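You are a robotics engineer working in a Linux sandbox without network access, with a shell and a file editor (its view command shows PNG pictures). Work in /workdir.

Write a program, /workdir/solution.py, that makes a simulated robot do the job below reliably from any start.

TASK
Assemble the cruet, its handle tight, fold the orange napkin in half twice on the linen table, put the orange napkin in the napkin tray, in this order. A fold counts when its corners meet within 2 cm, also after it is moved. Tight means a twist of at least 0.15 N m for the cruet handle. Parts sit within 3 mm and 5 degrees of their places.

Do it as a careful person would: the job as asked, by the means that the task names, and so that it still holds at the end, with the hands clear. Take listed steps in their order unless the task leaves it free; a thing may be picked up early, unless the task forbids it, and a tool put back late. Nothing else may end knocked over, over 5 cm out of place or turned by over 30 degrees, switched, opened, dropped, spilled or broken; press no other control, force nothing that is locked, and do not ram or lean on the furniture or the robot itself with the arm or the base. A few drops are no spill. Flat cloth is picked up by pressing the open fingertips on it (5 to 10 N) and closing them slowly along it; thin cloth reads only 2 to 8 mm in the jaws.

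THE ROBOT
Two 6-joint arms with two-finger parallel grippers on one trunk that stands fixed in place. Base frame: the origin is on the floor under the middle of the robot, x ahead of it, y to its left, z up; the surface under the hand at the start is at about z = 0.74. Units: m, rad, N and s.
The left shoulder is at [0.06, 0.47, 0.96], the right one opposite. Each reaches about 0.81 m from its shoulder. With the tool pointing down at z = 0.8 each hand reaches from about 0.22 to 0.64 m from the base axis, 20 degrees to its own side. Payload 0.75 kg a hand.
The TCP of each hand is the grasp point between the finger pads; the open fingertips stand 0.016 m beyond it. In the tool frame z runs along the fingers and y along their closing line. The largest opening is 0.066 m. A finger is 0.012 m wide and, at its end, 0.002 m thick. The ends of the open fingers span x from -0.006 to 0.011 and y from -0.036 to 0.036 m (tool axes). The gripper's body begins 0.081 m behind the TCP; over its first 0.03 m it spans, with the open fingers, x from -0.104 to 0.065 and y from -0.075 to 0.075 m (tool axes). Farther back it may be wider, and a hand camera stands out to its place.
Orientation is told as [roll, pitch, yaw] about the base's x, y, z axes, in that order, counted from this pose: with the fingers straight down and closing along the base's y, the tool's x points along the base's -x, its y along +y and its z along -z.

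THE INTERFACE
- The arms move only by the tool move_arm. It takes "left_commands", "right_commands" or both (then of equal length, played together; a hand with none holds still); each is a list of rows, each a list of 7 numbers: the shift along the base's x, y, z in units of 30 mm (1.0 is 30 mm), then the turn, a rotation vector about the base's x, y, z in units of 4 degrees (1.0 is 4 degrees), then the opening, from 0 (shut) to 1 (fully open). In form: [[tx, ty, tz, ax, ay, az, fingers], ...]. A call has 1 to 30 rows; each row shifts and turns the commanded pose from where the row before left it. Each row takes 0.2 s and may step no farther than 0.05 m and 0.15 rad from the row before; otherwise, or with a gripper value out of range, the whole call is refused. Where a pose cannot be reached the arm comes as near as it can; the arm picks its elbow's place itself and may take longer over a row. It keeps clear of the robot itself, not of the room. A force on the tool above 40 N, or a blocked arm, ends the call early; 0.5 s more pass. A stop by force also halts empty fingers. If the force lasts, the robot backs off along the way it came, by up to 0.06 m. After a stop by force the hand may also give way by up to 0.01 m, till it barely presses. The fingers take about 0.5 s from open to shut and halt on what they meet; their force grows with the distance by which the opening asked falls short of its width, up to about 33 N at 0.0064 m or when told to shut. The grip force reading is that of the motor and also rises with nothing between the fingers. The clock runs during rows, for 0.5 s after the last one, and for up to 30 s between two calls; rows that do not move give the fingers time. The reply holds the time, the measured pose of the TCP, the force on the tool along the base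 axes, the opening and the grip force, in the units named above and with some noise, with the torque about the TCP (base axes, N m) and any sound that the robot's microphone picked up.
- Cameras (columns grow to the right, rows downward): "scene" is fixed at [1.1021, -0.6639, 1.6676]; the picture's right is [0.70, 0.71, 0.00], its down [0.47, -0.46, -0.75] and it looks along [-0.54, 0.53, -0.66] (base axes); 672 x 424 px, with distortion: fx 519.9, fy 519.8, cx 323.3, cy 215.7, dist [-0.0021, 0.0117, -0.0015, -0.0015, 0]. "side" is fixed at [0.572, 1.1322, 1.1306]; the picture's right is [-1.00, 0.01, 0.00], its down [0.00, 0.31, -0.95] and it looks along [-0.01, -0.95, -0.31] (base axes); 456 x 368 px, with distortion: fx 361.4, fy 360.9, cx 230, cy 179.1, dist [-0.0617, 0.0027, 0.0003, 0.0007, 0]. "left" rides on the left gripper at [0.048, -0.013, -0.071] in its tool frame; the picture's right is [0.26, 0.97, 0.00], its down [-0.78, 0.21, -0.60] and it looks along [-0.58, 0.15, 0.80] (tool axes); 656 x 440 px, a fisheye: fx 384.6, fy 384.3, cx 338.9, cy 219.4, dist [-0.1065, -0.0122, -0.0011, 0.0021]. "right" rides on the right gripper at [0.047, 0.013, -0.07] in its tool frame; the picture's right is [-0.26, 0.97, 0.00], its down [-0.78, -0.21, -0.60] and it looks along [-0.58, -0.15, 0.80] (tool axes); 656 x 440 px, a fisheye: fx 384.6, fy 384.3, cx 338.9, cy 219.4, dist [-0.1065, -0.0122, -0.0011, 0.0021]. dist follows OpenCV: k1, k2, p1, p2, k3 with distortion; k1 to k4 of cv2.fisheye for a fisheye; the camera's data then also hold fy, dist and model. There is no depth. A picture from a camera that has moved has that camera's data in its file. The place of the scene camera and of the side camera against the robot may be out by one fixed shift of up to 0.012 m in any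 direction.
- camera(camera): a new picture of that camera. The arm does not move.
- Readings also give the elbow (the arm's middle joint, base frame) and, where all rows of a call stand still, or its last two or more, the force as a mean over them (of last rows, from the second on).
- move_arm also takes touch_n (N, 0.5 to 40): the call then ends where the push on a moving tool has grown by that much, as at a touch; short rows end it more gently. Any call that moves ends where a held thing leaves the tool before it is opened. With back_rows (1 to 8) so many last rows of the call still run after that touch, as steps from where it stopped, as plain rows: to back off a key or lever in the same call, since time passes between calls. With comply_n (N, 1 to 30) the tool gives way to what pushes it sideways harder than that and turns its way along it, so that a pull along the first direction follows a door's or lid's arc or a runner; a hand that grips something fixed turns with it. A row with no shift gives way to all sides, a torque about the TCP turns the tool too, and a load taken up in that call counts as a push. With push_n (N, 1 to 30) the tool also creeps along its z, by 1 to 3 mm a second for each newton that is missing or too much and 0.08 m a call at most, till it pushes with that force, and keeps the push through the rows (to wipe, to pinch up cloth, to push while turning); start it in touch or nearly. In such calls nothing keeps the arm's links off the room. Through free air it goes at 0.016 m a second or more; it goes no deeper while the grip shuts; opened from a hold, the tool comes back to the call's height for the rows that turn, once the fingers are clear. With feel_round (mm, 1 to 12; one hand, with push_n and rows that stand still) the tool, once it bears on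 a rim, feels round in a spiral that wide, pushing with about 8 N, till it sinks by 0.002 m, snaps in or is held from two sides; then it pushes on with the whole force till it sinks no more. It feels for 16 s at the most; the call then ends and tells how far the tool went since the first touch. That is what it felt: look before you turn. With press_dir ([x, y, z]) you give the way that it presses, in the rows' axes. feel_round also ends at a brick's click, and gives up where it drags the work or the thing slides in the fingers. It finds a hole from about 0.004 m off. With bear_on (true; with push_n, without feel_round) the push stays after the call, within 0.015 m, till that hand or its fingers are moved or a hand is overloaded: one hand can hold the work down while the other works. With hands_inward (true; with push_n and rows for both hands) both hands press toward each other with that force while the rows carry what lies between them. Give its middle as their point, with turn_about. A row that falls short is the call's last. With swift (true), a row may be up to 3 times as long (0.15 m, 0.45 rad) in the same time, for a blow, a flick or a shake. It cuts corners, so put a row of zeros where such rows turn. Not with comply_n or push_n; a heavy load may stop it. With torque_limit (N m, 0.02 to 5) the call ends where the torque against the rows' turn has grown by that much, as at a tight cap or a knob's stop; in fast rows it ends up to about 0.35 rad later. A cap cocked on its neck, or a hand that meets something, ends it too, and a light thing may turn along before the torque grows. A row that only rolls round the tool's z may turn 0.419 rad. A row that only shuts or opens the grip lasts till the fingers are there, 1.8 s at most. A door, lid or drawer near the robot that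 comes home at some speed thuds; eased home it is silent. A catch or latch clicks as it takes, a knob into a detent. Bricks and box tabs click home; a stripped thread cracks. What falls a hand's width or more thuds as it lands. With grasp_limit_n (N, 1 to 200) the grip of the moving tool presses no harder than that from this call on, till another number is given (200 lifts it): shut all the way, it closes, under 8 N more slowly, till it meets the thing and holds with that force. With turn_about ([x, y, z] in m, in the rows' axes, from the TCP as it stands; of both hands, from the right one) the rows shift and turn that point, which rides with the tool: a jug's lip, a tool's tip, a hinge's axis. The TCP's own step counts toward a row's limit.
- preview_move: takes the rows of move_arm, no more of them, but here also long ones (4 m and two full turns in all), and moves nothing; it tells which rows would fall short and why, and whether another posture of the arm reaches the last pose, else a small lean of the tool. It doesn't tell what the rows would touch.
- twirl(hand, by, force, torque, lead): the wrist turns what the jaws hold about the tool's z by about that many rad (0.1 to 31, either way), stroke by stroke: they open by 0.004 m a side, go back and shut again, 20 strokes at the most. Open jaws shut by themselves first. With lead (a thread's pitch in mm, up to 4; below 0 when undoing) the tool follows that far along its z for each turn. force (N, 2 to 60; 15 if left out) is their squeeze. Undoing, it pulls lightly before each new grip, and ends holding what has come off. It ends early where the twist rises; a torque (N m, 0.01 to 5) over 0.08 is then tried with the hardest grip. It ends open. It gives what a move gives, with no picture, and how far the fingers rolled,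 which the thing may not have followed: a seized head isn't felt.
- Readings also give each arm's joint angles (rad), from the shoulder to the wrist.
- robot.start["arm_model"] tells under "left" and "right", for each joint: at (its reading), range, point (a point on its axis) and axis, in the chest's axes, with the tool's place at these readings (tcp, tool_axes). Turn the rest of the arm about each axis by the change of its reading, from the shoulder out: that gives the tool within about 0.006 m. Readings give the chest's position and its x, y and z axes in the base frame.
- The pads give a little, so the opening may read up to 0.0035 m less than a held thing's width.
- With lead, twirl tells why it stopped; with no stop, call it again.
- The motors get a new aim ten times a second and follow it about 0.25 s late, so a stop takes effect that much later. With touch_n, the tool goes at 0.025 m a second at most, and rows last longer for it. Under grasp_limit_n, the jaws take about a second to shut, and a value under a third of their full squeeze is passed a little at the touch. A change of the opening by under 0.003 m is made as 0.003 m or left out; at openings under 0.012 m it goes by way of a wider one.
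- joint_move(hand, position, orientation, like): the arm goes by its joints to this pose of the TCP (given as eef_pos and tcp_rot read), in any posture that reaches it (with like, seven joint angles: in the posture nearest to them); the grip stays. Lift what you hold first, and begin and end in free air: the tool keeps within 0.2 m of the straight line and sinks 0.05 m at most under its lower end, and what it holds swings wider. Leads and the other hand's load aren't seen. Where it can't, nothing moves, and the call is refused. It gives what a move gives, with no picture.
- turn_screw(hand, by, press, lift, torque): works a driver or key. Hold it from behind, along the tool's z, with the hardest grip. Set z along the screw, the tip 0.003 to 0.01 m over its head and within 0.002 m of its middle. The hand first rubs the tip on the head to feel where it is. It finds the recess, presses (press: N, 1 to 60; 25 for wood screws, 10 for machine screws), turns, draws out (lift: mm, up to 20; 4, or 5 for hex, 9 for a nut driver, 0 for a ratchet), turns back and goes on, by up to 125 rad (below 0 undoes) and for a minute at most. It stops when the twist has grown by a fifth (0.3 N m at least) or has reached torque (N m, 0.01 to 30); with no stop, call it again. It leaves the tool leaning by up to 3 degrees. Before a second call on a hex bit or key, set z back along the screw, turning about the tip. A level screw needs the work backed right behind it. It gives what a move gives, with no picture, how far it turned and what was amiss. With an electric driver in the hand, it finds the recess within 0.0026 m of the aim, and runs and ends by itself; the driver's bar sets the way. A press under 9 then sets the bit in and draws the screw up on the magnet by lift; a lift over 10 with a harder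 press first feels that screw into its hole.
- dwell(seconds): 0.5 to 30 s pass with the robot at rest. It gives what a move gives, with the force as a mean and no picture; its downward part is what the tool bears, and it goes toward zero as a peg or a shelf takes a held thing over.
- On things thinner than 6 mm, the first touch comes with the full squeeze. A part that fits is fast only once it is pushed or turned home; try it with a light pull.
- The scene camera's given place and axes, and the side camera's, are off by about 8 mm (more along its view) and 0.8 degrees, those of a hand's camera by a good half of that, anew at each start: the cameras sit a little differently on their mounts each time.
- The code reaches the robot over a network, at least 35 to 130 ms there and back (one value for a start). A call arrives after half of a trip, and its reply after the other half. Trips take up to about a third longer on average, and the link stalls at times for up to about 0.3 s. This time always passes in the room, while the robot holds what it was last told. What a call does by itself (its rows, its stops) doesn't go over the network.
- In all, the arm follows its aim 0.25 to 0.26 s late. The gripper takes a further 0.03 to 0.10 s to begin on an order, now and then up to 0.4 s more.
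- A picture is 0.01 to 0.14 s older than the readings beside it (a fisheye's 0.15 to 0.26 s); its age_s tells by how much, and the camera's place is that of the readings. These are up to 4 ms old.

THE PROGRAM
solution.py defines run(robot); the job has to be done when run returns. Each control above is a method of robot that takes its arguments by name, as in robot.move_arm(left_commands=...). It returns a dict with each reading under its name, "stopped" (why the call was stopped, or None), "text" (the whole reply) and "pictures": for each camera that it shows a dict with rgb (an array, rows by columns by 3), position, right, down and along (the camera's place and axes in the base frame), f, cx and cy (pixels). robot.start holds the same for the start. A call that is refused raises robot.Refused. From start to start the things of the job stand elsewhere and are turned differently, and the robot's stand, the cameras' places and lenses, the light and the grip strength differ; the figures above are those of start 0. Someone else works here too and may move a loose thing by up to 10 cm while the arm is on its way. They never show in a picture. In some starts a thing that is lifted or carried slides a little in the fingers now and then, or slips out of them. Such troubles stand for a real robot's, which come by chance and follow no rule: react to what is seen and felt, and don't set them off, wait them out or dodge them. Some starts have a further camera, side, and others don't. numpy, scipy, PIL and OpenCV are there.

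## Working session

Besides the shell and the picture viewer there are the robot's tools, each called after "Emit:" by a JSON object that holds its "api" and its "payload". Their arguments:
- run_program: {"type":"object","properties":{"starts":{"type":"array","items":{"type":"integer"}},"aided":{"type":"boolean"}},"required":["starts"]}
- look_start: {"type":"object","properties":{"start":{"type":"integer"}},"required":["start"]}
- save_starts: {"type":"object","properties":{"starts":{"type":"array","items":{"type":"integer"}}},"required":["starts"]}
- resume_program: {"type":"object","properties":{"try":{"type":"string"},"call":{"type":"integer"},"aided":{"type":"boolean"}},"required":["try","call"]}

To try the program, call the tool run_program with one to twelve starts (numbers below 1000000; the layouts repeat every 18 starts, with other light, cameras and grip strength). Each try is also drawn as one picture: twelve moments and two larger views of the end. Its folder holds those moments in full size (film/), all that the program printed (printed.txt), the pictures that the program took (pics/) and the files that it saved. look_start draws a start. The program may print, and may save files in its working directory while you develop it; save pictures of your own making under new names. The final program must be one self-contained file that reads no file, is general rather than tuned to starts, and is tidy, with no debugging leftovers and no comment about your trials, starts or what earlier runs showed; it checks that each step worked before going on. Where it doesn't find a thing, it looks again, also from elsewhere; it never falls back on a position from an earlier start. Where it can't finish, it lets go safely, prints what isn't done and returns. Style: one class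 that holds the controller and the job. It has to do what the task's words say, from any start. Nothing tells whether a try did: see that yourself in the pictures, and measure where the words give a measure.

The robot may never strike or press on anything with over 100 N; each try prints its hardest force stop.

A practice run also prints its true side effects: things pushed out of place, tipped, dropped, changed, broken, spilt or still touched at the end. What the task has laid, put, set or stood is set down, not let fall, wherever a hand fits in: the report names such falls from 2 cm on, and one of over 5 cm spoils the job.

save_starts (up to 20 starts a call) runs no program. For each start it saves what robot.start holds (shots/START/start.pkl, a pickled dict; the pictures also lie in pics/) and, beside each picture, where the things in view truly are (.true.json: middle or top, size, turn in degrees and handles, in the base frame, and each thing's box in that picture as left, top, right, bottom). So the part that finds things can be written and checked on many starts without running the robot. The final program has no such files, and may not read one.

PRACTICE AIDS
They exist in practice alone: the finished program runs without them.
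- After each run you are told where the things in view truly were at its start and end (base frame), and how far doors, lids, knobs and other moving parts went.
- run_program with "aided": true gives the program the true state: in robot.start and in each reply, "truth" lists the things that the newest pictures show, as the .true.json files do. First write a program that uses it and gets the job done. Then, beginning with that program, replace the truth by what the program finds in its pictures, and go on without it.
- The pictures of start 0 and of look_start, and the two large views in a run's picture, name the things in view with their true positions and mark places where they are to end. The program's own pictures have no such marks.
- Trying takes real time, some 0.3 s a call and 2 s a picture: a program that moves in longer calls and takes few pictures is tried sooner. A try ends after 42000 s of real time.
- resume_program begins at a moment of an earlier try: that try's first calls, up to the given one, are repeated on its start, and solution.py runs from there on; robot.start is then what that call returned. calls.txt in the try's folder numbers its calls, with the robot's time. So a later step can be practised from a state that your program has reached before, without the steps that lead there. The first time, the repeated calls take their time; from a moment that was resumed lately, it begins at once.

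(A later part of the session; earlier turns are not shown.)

View /workdir/tmp/m.png

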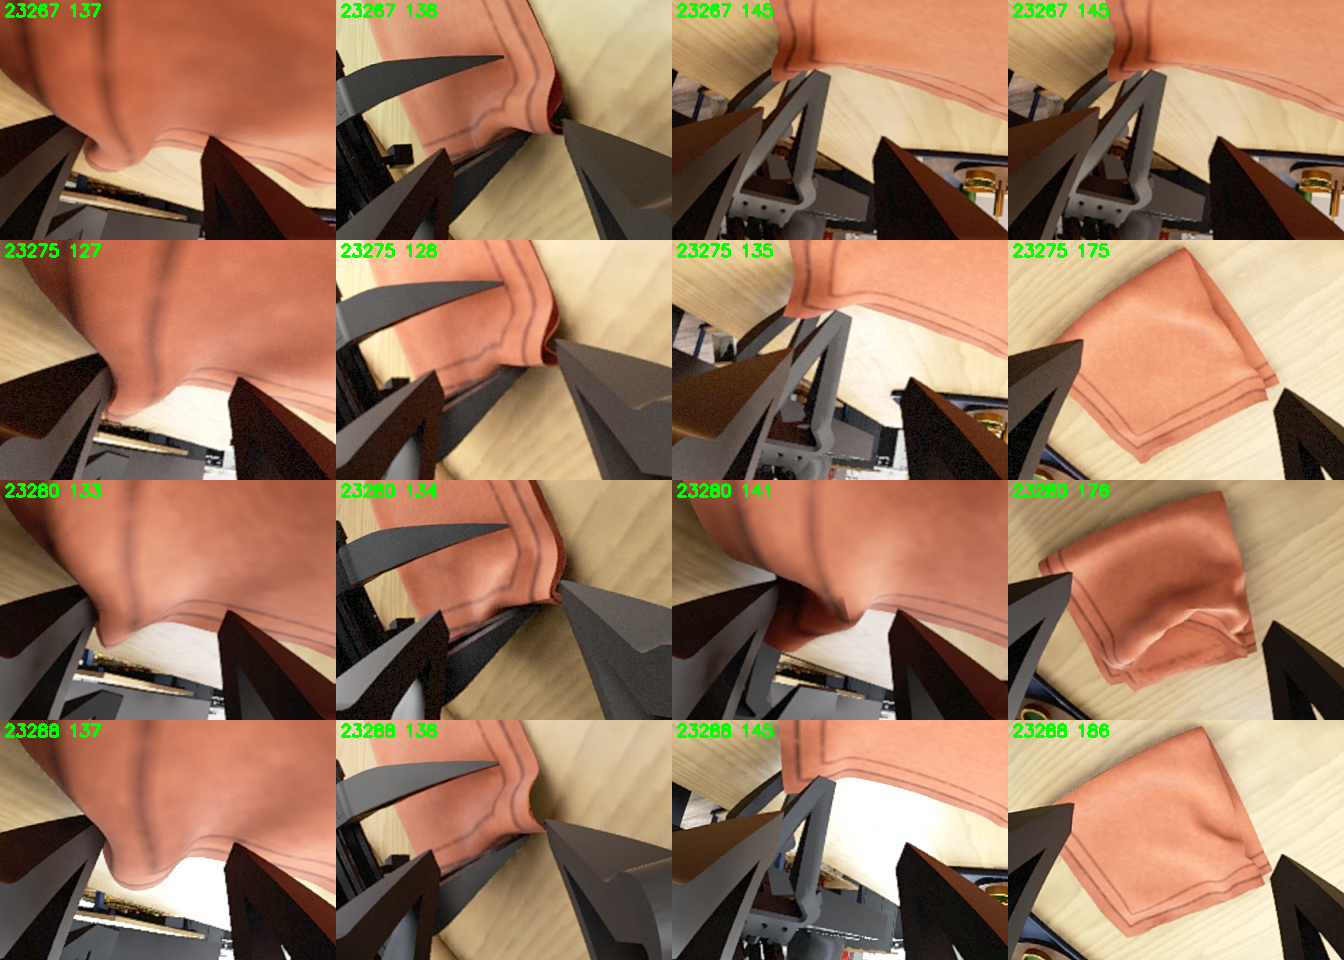

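```bash
cd /workdir; ls; cat dev/pu.py; cat src/70_napkin.py
```

```text
__pycache__
build.sh
dev
job.py
mont.py
pics
rep.sh
runs
shots
solution.py
src
start0
tmp
"""push the end edge into a hump"""
from n4 import *
class Stop(Exception): pass
HUMP=under((1.15,1.15),(0,0),opening=.055,grip=(.022,.024),pitch=.7)
class P(N4):
    Y=.016; PUSH=.021; LEAN=.8; PITCH=.2; TURN=0.; X=.045; EASE=.002; whole=False
    def assemble_cruet(j): pass
    def on(j,pair,x,z,y=0): return j.holding('left',off(pair,x,j.Y+y,z),pitched('left',pair.yaw+j.TURN,j.PITCH,j.LEAN))
    def push(j,pair):
        h='left'; j.arms[h].opening=0
        j.move({h:j.on(pair,-.012,.06,.03)},{h:j.on(pair,-.012,.02)})
        z=j.press(h,j.on(pair,-.012,.014))[2]-TABLE_Z+j.EASE; o=[i(rel(pair,j.tips(h)-UP*.74))]; x=-.012
        for _ in range(4):
            short=j.PUSH-rel(pair,j.tips(h))[0]
            if short<.003: break
            j.follow({h:[j.on(pair,p,z) for p in np.linspace(x,x+short,int(short/.005)+2)]},rest=2); x+=short; o.append(i(rel(pair,j.tips(h)-UP*.74)))
        print('%%',*o)
    def take_pair(j,fold,pair):
        j.f2=Record(**vars(fold)); pair.origin=j.find_corner('right',pair,HUMP); j.f2.origin=off(pair,0,.177); j.S('flat'); j.tag='watch'
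        j.arms['right'].opening=.055; R=lambda *a:{'right':j.spade_pose('right',pair,HUMP,*a)}
        j.move(R(j.X-.012,-.02,.03)); j.tag='push'
        j.push(pair); j.S('hump'); j.pics('left','right'); j.tag='enter'
        j.move(R(j.X-.003,-.012,.005),R(j.X+.003,.022,.005),step=.01); j.S('in'); j.pics('left'); j.tag='away'
        j.move({'left':j.on(pair,-.012,.012)},{'left':j.on(pair,-.02,.06,.06)},step=.015); j.tag='grip'
        j.move(R(*HUMP.grip),step=.01); j.S('off'); j.pics('left')
        j.grips['right']=Record(margin=.024,spin=0); j.shut_on_lower_finger('right',pair,HUMP); j.check_hold(['right'])
    def take_fold(j,fold,pair):
        tool=pitched('right',pair.yaw+1.15,.7,0,-.1); j.tag='prop'
        fold=Record(origin=off(fold,-.005,-.003),yaw=fold.yaw); j.hover('left',fold,UNDER_PAIR,.08)
        j.move({'right':j.holding('right',off(pair,.024,.046,.06),tool)},step=.01)
        j.check_lifted('right',off(pair,.025,.015),off(pair,.025,.045))
        j.take_corner('left',fold,UNDER_PAIR,repeat(off(pair,.004,.046)))
    def second_fold(j):
        super().second_fold()
        if not j.whole: j.top_view(); raise Stop
    def set_down(j):
        if j.stage and not j.whole: print('FAIL',sys.exc_info()[1]); raise Stop
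        super().set_down()
def go(j):
    try: j.run()
    except Stop: pass
class G(P):
    Y=.022; D=.058; SHUT=.038; TILT=(.02,.035); LEAN=.8; X=.038; IN=.014; O=.04; ROLL=-.18; EXTRA=.002
    def on(j,pair,o,z,tilt,y=0): return j.holding('left',off(pair,j.D-o/2,j.Y+y,z),pitched('left',pair.yaw,tilt,j.LEAN))
    def push(j,pair):
        h='left'; j.arms[h].opening=.066; t=j.TILT[0]
        j.move({h:j.on(pair,.066,.06,t,.03)},{h:j.on(pair,.066,.02,t)})
        z=j.press(h,j.on(pair,.066,.014,t))[2]-TABLE_Z-j.EXTRA; o=[i(rel(pair,j.tips(h)-UP*.74))]; O=np.linspace(.066,j.SHUT,7)
        j.follow({h:[j.on(pair,p,z,t) for p,t in zip(O,np.linspace(*j.TILT,7))]},rest=3,openings=O)
        print('%%',*o,i(rel(pair,j.tips(h)-UP*.74)),i(j.width(h)),'tilt',i(j.pose(h)[1][2,1]))
    def take_pair(j,fold,pair):
        j.f2=Record(**vars(fold)); pair.origin=j.find_corner('right',pair,HUMP); j.f2.origin=off(pair,0,.177); j.S('flat'); j.tag='watch'
        st=under((1.15,1.15),(j.ROLL,0),opening=j.O,grip=(.022,.024),pitch=.77)
        j.arms['right'].opening=j.O; R=lambda *a:{'right':j.spade_pose('right',pair,st,*a)}
        j.move(R(j.X-.012,-.02,.03,0)); j.tag='push'
        j.push(pair); j.S('hump'); j.pics('left','right'); j.tag='enter'; X=rel(pair,j.tips('left'))[0]
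        j.move(R(X-.004,-.012,.005,0),R(X+.002,j.IN,.005,0),step=.01); j.S('in'); j.pics('left'); j.tag='away'
        j.move({'left':j.on(pair,j.SHUT,.016,.03,.008)},{'left':j.on(pair,j.SHUT,.08,.03,.075)},step=.015); j.tag='grip'
        j.move(R(X,.024,.006,.3),R(*st.grip),step=.01); j.S('off'); j.pics('left')
        j.grips['right']=Record(margin=.024,spin=0); j.shut_on_lower_finger('right',pair,st); j.check_hold(['right'])

    # ---- Taking hold of cloth ----

    def press(self, hand, pose):
        """Go down from a pose until the fingertips press with about 7 N; returns the place that they are kept from."""
        self.settle(hand, pose, TIPS, 0.0015)
        level, depth = self.tips(hand)[2], 0.012
        for _ in range(4):
            self.lower(hand, depth, step=0.004)
            level -= depth
            depth = 0.0045 - (self.tips(hand)[2] - level)
            if depth < 0.0008:
                break
        return at_height(self.tips(hand), level)

    def outward(self, hand, place):
        return bearing(heading(place - self.arms[hand].true.points[0]))

    def shut(self, hand, poses, openings):
        """Shut the fingers slowly on the napkin while the hand goes through poses."""
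        self.taken[hand] = poses[-1]
        if self.follow({hand: poses}, rest=5, openings=openings):
            self.set_opening([hand], 0, rows=6)
            self.reset_aim(hand)

    def pinch(self, hand, poses, openings, give=0.0):
        """Press the fingertips down from the first pose and shut them slowly, along the others."""
        (place, tool), self.arms[hand].opening = poses[0], openings[0]
        self.move({hand: (place + 0.06 * UP, tool)})
        self.check_unmoved([hand])
        self.move({hand: (place + 0.005 * UP, tool)}, step=0.02)
        shift = self.press(hand, poses[0]) - place - tool @ TIPS + give - 0.003 * self.outward(hand, place)
        self.shut(hand, [(place + shift, tool) for place, tool in poses], openings)
        self.check_hold([hand])

    def nip(self, hand, spot, yaw):
        """Pinch up a pleat that runs along yaw."""
        self.pinch(hand, [self.tips_at(hand, spot + 0.009 * UP, pointing_down(yaw))] * 7, np.linspace(0.044, 0, 7))

    def scoop(self, hand, spot, yaw, tilts):
        """Take up an edge on the left of yaw: one finger rests on a spot while the other sweeps the edge up to it."""
        openings = np.linspace(0.064, 0, 9)
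        poses = [self.tips_at(hand, off(Record(origin=spot, yaw=yaw), 0, opening / 2, 0.01),
                              turn(-tilt * bearing(yaw)) @ pointing_down(yaw))
                 for opening, tilt in zip(openings, np.linspace(*tilts, 9))]
        self.pinch(hand, poses, openings, 0.003 * bearing(yaw - np.pi / 2))

    def spade_pose(self, hand, corner, style, ahead, aside, height=0.006, progress=1.0, swivel=0.0):
        """The pose with one finger slanting above the other, the lower one's tip ahead and inboard of a corner."""
        side, (slant, roll) = SIDE[hand], [np.interp(progress, (0, 1), angles) for angles in (style.slants, style.rolls)]
        tool = pitched(hand, corner.yaw - side * (slant + swivel), style.pitch - swivel / 8, 0.0, style.spin - side * roll)
        tips = off(corner, ahead, -side * aside, height) + (style.opening / 2 + 0.002) * upper_side(tool)
        return tips - tool @ TIPS, tool

    def slip_under(self, hand, corner, style, entry):
        """Slip the lower finger under a raised edge, so far from its corner, and slide it to where it is to grip."""
        self.arms[hand].opening = style.opening
        goals = [{hand: self.spade_pose(hand, corner, style, *point)} for point in (
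            (-0.02, entry - 0.008, 0.035, 0), (-0.022, entry, style.height, 0), (0.018, entry, style.height, 0),
            (0.018, max(entry - 0.04, style.grip[1]), 0.006, 0.67), style.grip)]
        self.move(*goals[:2])
        self.move(*goals[2:], step=0.01)

    def margin(self, hand, corner, style):
        """How far the cloth reaches outward from the lower finger; somewhat too far if its edge is out of sight."""
        (ahead, aside), outward = style.grip, np.arange(0, 0.045, 0.001)
        line = np.array([[off(corner, ahead + 0.01, SIDE[hand] * (out - aside), 0.007) for out in outward]])
        votes = cloth_votes(self.look(hand), line)[0]
        return outward[votes > 0].max(initial=0 if (votes < 0).any() else aside + 0.009)

    def grip_corner(self, hand, corner, style):
        """Shift along the edge that lies on the lower finger until its corner is where it should be, and grip."""
        for _ in range(5):
            excess = self.margin(hand, corner, style) - style.grip[1]
            shift = 0.0 if -0.0125 < excess < 0.0055 else excess
            if shift:
                corner.origin = off(corner, 0, SIDE[hand] * shift)
                self.move({hand: self.spade_pose(hand, corner, style, *style.grip)}, step=0.005)
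            if shift <= 0:
                break
        self.grips[hand] = Record(margin=style.grip[1] + excess - shift, spin=style.spin)
        self.shut_on_lower_finger(hand, corner, style)

    def shut_on_lower_finger(self, hand, corner, style):
        place, tool = self.spade_pose(hand, corner, style, *style.grip, swivel=style.swivel)
        if style.swivel:
            self.move({hand: (place, tool)}, step=0.01)
        openings = np.linspace(style.opening, 0, 7)
        self.shut(hand, [(place + (opening - style.opening) / 2 * upper_side(tool), tool) for opening in openings], openings)

    def hover(self, hand, corner, style, height):
        spot = off(corner, 0, SIDE[hand] * (height - 0.05), height)
        self.move({hand: self.holding(hand, spot, pitched(hand, corner.yaw, 0.15, style.lean, style.spin))}, step=0.035)

    def find_corner(self, hand, corner, style):
        """The place of a corner, seen from close above."""
        side, self.arms[hand].opening = SIDE[hand], OPENING
        self.hover(hand, corner, style, 0.06)
        seen = fit_edges([self.look(hand)], corner, [(0.06, 0), (0, 0), (0, -0.04 * side)][::side], 0.05, 0.5)
        if not seen:
            raise Missed("a corner of the napkin is not where it should be")
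        return seen.origin

    def take_corner(self, hand, corner, style, raised_points):
        """Grip a corner flat, by way of the point of its hem that the other hand raises for each try."""
        for closeness, raised in zip((1.0, 0.85), raised_points):
            place = self.find_corner(hand, corner, style)
            corner = Record(origin=place, yaw=heading(raised - place) + SIDE[hand] * np.pi / 2)
            self.check_hold(set(HANDS) - {hand})
            self.slip_under(hand, corner, style, norm((raised - place)[:2]) - closeness * style.gap)
            self.grip_corner(hand, corner, style)
            if self.holds_cloth(hand):
                return corner
            self.lift_off([hand])
        raise Missed("a corner of the napkin could not be gripped")

    def holding(self, hand, spot, tool, way=None):
        """The pose with the fingertips at a spot, leaning that way, or from the shoulder, as far as it takes to reach."""
        axis = np.cross(self.outward(hand, spot) if way is None else way, UP)
        poses = [(spot - leaning @ TIPS, leaning) for leaning in (turn(lean * axis) @ tool for lean in np.arange(0, 1.1, 0.03))]
        return next((pose for pose in poses if self.reaches(hand, pose)), poses[-1])

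    def holds_cloth(self, hand):
        return 0.0008 < self.width(hand) < 0.014

    def check_hold(self, hands):
        if not all(map(self.holds_cloth, hands)):
            raise Missed("the napkin is not in the fingers")

    def drop_flaps(self, poses, way, width):
        """Open the hands with the fingers on the cloth's side at rest, so that the held corners fall flat that way."""
        openings = np.linspace(0, width, 5)
        paths = {}
        for hand, (place, tool) in poses.items():
            aside = at_height(tool[:, 1] * np.sign(tool[:, 1] @ way), abs(tool[2, 1]))
            paths[hand] = [self.holding(hand, place + tool @ TIPS + opening / 2 * aside, tool) for opening in openings]
        self.follow(paths, rest=3, openings=openings)
        self.lift_off(poses, 0.004 * way)

    def lift_off(self, hands, shift=0.0):
        self.move(*[{hand: self.holding(hand, self.tips(hand) + shift + rise * UP, self.pose(hand)[1]) for hand in hands}
                    for rise in (0.005, 0.08)], step=0.015)

    def let_go(self, hands):
        self.set_opening(hands, 0.06)
        self.lift_off(hands)

    def set_down(self):
        """Take what the hands hold of the napkin back to where they took it, let it go and draw the hands out."""
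        poses = {hand: (place + 0.025 * UP, tool) for hand, (place, tool) in self.taken.items()
                 if self.arms[hand].opening == 0 and self.holds_cloth(hand)}
        for hand in set(HANDS) - set(poses):
            self.draw_out(hand)
        if poses:
            self.move(poses, step=0.015)
            self.set_opening(poses, 0.055)
        for hand in poses:
            self.draw_out(hand)

    def draw_out(self, hand):
        self.lift_off([hand], -0.045 * at_height(self.pose(hand)[1][:, 2], 0))

    # ---- Folding the napkin ----

    def slide_napkin(self, hem):
        """Draw the open napkin by its leading half until its near hem lies where both hands can slip under it."""
        def at(hand, frame, height):
            spot = off(frame, 0.255 if shift[0] > -0.015 else 0.06, 0.135 * SIDE[hand], height)
            return self.tips_at(hand, spot, pointing_down(heading(self.outward(hand, spot))))

        shift, spin = OPEN_HEM.origin - hem.origin, OPEN_HEM.yaw - hem.yaw
        self.set_opening(HANDS, 0.015, rows=1)
        self.move({hand: at(hand, hem, 0.07) for hand in HANDS})
        self.check_unmoved(HANDS)
        self.move({hand: at(hand, hem, 0.02) for hand in HANDS})
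        frames = [Record(origin=hem.origin + t * shift, yaw=hem.yaw + t * spin) for t in np.linspace(0, 1, 20)]
        levels = {hand: self.press(hand, at(hand, hem, 0.01))[2] - TABLE_Z for hand in HANDS}
        self.follow({hand: [at(hand, frame, levels[hand]) for frame in frames] for hand in HANDS}, push_n=4)
        self.lift_off(HANDS)

    def take_hem(self, hem):
        """Take the near hem by its corners: each hand in turn raises it for the other."""
        self.nip("left", off(hem, 0.012), hem.yaw)
        tool = turn(-0.65 * bearing(hem.yaw)) @ pointing_down(hem.yaw - 0.25)
        self.move({"left": self.holding("left", off(hem, 0.02, 0, 0.06), tool)}, step=0.015)
        corner = Record(origin=off(hem, -0.015, -0.135), yaw=hem.yaw - 0.1)
        self.take_corner("right", corner, UNDER_PLEAT, repeat(off(hem, 0.008)))
        self.let_go(["left"])
        corner = Record(origin=off(hem, -0.035, 0.12), yaw=hem.yaw + 0.14)
        self.hover("left", corner, UNDER_CORNER, 0.1)
        self.take_corner("left", corner, UNDER_CORNER, self.raise_corner(hem))

    def raise_corner(self, hem):
        """Hold the right corner up so that the hem hangs taut from it, farther out each time."""
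        for aside in (0.147, 0.175):
            spot = off(hem, 0.04, self.grips["right"].margin - aside, 0.16)
            self.move({"right": self.holding("right", spot, pitched("right", 0.3, -0.1, 0.3))})
            yield spot - 0.022 * bearing(hem.yaw)

    def off_centre(self):
        """How far left of the held hem's middle the middle between the hands is."""
        return (self.grips["right"].margin - self.grips["left"].margin) / 2

    def hem_poses(self, hem, ahead, height, pitch=0.0, lean=0.28):
        """Poses that hold the hem by its corners, ahead of the line on which it is to lie."""
        return {hand: self.holding(hand, off(hem, ahead, self.off_centre() + SIDE[hand] * self.span / 2, height),
                                   pitched(hand, hem.yaw, pitch, lean, grip.spin), bearing(hem.yaw) if pitch < 0 else None)
                for hand, grip in self.grips.items()}

    def lower_hem(self, hem, by_corners=True):
        """The hem that lies on the table under the hands, found by its corners or else by its line alone."""
        views = [self.look(camera) for camera in ("scene", *HANDS)]
        if by_corners:
            return fit_edges(views, hem, [(0.04, HALF), (0, HALF), (0, -HALF), (0.04, -HALF)], 0.03, 0.12) or hem
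        line = fit_edges(views, hem, [(0, HALF - 0.02), (0, 0.02 - HALF)], 0.03, 0.08) or hem
        return Record(origin=off(hem, (line.origin - hem.origin) @ bearing(line.yaw)), yaw=line.yaw)

    def stretch(self, hem, length, *point):
        """Part the hands until the edge between them holds them back."""
        for self.span in length - sum(grip.margin for grip in self.grips.values()) + np.arange(-0.012, 0.05, 0.007):
            self.move(self.hem_poses(hem, *point), step=0.018, rest=2)
            lag = self.span - norm(self.tips("left") - self.tips("right"))
            if lag > 0.005:
                break
        self.span -= lag - 0.002
        self.check_hold(HANDS)

    def hang(self):
        """Lift the napkin over the place where it is to lie."""
        self.stretch(OPEN_HEM, 2 * HALF, 0.05, 0.13)
        self.move(self.hem_poses(OPEN_HEM, 0.09, 0.35), self.hem_poses(FOLDED_HEM, -0.02, 0.35), step=0.02, rest=10)

    def lay_leg(self, hem, leg):
        """Lead the held hem along a leg that is aimed at the lower hem; returns the last poses."""
        aim = Record(origin=off(hem, *HEM_AIM[:2]), yaw=hem.yaw + HEM_AIM[2])
        path = [self.hem_poses(aim, *point) for point in leg]
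        self.move(*path, step=0.012)
        self.check_hold(HANDS)
        return path[-1]

    def lay_folded(self):
        """Lay the lower half of the hanging napkin down and bring the upper half back, anew if that drags it along."""
        hem = Record(origin=off(FOLDED_HEM, 0.003, -0.008), yaw=FOLDED_HEM.yaw + 0.015)
        self.lay_leg(hem, LAYING_OUT)
        hem = self.lower_hem(hem, by_corners=False)
        for leg in (LAYING_BACK, LAYING_ANEW, LAYING_ANEW):
            self.lay_leg(hem, leg)
            before = self.lower_hem(hem)
            poses = self.lay_leg(before, LAYING_DOWN)
            limit = Record(origin=off(before, -0.014), yaw=before.yaw)
            hem = self.lower_hem(limit)
            if all((off(hem, 0, left) - limit.origin) @ bearing(limit.yaw) > -0.001 for left in (-HALF, HALF)):
                break
        self.drop_flaps(poses, -bearing(before.yaw), 0.04)

    def take_pair(self, fold, pair):
        """The left hand scoops up the fold and raises the strip's end for the right to grip its two open corners."""
        fold.origin = self.find_corner("left", fold, UNDER_PAIR)
        self.scoop("left", off(fold, 0.017, -0.034), fold.yaw, next(self.bites))
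        top, tool = off(fold, 0.023, -0.05, 0.058), turn(-0.8 * bearing(fold.yaw)) @ pointing_down(fold.yaw)
        self.move({"left": self.holding("left", top, tool)}, step=0.015)
        self.check_lifted("left", off(fold, 0.012, -0.04), off(fold, 0.012, -0.075))
        pair.origin = self.take_corner("right", pair, UNDER_FOLD, repeat(top - 0.02 * bearing(fold.yaw))).origin

    def take_fold(self, fold, pair):
        """The left hand lets the fold go and grips its corner flat, by way of the hem that the right now raises."""
        tool = pitched("right", pair.yaw + UNDER_FOLD.slants[1] + UNDER_FOLD.swivel, 0.7, 0.0, -0.1)
        poses = {"left": self.holding("left", off(fold, 0.015, -0.055, 0.04), self.pose("left")[1])}
        self.move({"right": self.holding("right", off(pair, *UNDER_FOLD.grip, 0.02), tool), **poses}, step=0.01)
        self.drop_flaps(poses, bearing(fold.yaw + np.pi / 2), 0.05)
        fold = Record(origin=off(fold, -0.015, -0.01), yaw=fold.yaw)
        self.hover("left", fold, UNDER_PAIR, 0.08)
        self.move({"right": self.holding("right", off(pair, 0.024, 0.046, 0.06), tool)}, step=0.01)
        self.check_lifted("right", off(pair, 0.025, 0.015), off(pair, 0.025, 0.045))
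        self.take_corner("left", fold, UNDER_PAIR, repeat(off(pair, 0.004, 0.046)))

    def far_end(self, end, radius):
        """The strip's end that lies on the table, found by its two free corners."""
        half = STRIP / 2
        views, pair = [self.look(camera) for camera in ("scene", *HANDS)], Record(origin=off(end, 0, -half), yaw=end.yaw)
        pair = fit_edges(views, pair, [(-0.08, 0), (0, 0), (0, 0.16)], radius, 4 * radius) or pair
        return Record(origin=off(pair, END_AIM[0], END_AIM[1] - self.span / 2), yaw=pair.yaw + 0.01)

    def flip_end(self):
        """Draw the strip within reach by its near end and turn that end over onto the far one."""
        end = FAR_END
        self.stretch(end, STRIP, -0.17, 0.09, 0.2, 0.42)
        if self.span > STRIP - 0.022:
            raise Missed("the napkin's layers have parted")
        for leg, radius in zip(FLIPPING, (0.0, 0.07, 0.03)):
            self.check_hold(HANDS)
            end = self.far_end(end, radius) if radius else end
            self.move(*[self.hem_poses(end, *point, 0.42) for point in leg], step=0.012)
        self.drop_flaps(self.hem_poses(end, *FLIPPING[-1][-1], 0.42), bearing(end.yaw), 0.04)

    def near_hem(self):
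        napkin = self.find_napkin(SPREAD)
        return Record(origin=napkin.corners[:2].mean(0), yaw=heading(napkin.corners[0] - napkin.corners[1]) - np.pi / 2)

    def first_fold(self):
        hem = self.near_hem()
        for slack in (0.015, 0.03):
            if norm(hem.origin - OPEN_HEM.origin) > slack or abs(hem.yaw - OPEN_HEM.yaw) > 3.5 * slack:
                self.slide_napkin(hem)
                hem = self.near_hem()
        self.take_hem(hem)
        self.hang()
        self.lay_folded()
        self.find_napkin(HALVED)

    def second_fold(self):
        strip = self.find_napkin(HALVED)
        fold, pair = [Record(origin=corner, yaw=strip.yaw) for corner in strip.corners[:2]]
        self.take_pair(fold, pair)
        self.take_fold(fold, pair)
        self.flip_end()
        self.find_napkin(QUARTERED)

    # ---- Putting the napkin away ----

    def take_side(self, square):
        """Grip all layers flat at the middle of the first fold, which the right hand raises by the second."""
        spine = Record(origin=square.corners[0], yaw=square.yaw)
        side = Record(origin=off(spine, HALF), yaw=spine.yaw - np.pi / 2)
        self.scoop("right", off(spine, 0.045, -0.028), spine.yaw + np.pi / 2, (0.04, 0.08))
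        self.move({"right": self.holding("right", off(spine, 0.04, -0.035, 0.055), pitched("right", spine.yaw, 0.55, 0.4))}, step=0.01)
        self.move({"left": self.spade_pose("left", side, UNDER_SIDE, -0.08, 0.06, 0.12)}, step=0.035)
        self.slip_under("left", side, UNDER_SIDE, 0.105)
        self.move({"right": self.holding("right", off(spine, 0.04, -0.035, 0.02), pitched("right", spine.yaw, 0.55, 0.4))}, step=0.01)
        self.shut_on_lower_finger("left", side, UNDER_SIDE)
        self.check_hold(["left"])
        self.drop_flaps({"right": self.pose("right")}, -bearing(spine.yaw), 0.05)
        self.move({"right": self.holding("right", off(spine, 0, -0.25, 0.22), pointing_down(0.9))}, step=0.04)
        return side

    def lay_in_tray(self, side, tray):
        """Draw the folded napkin over the tray's rim and lay it down on the floor of the tray."""
        def at(spot, yaw, pitch):
            return {"left": self.holding("left", spot, pitched("left", yaw, pitch, 0.0, UNDER_SIDE.spin))}

        path = [at(off(tray, ahead, 0, height), tray.yaw - np.pi, pitch) for ahead, height, pitch in CARRYING]
        self.move(at(self.tips("left") + 0.03 * UP, side.yaw, 0.7), *path, step=0.012)
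        self.drop_flaps(path[-1], bearing(tray.yaw), 0.03)

    def put_away(self):
        tray = self.find_tray()
        side = self.take_side(self.find_napkin(QUARTERED))
        again = square_rim([self.look("scene")], tray.origin)
        if again and again.merit > SURE and norm(again.origin - tray.origin) > 0.025:
            tray = again
        self.lay_in_tray(side, tray)
        inside = (self.find_napkin(QUARTERED).points - tray.origin) @ turn(UP * tray.yaw)[:, :2]
        if np.mean(np.abs(inside).max(1) < RIM / 2) < 0.95:
            raise Unfinished("the napkin is not within the tray's rim")
```

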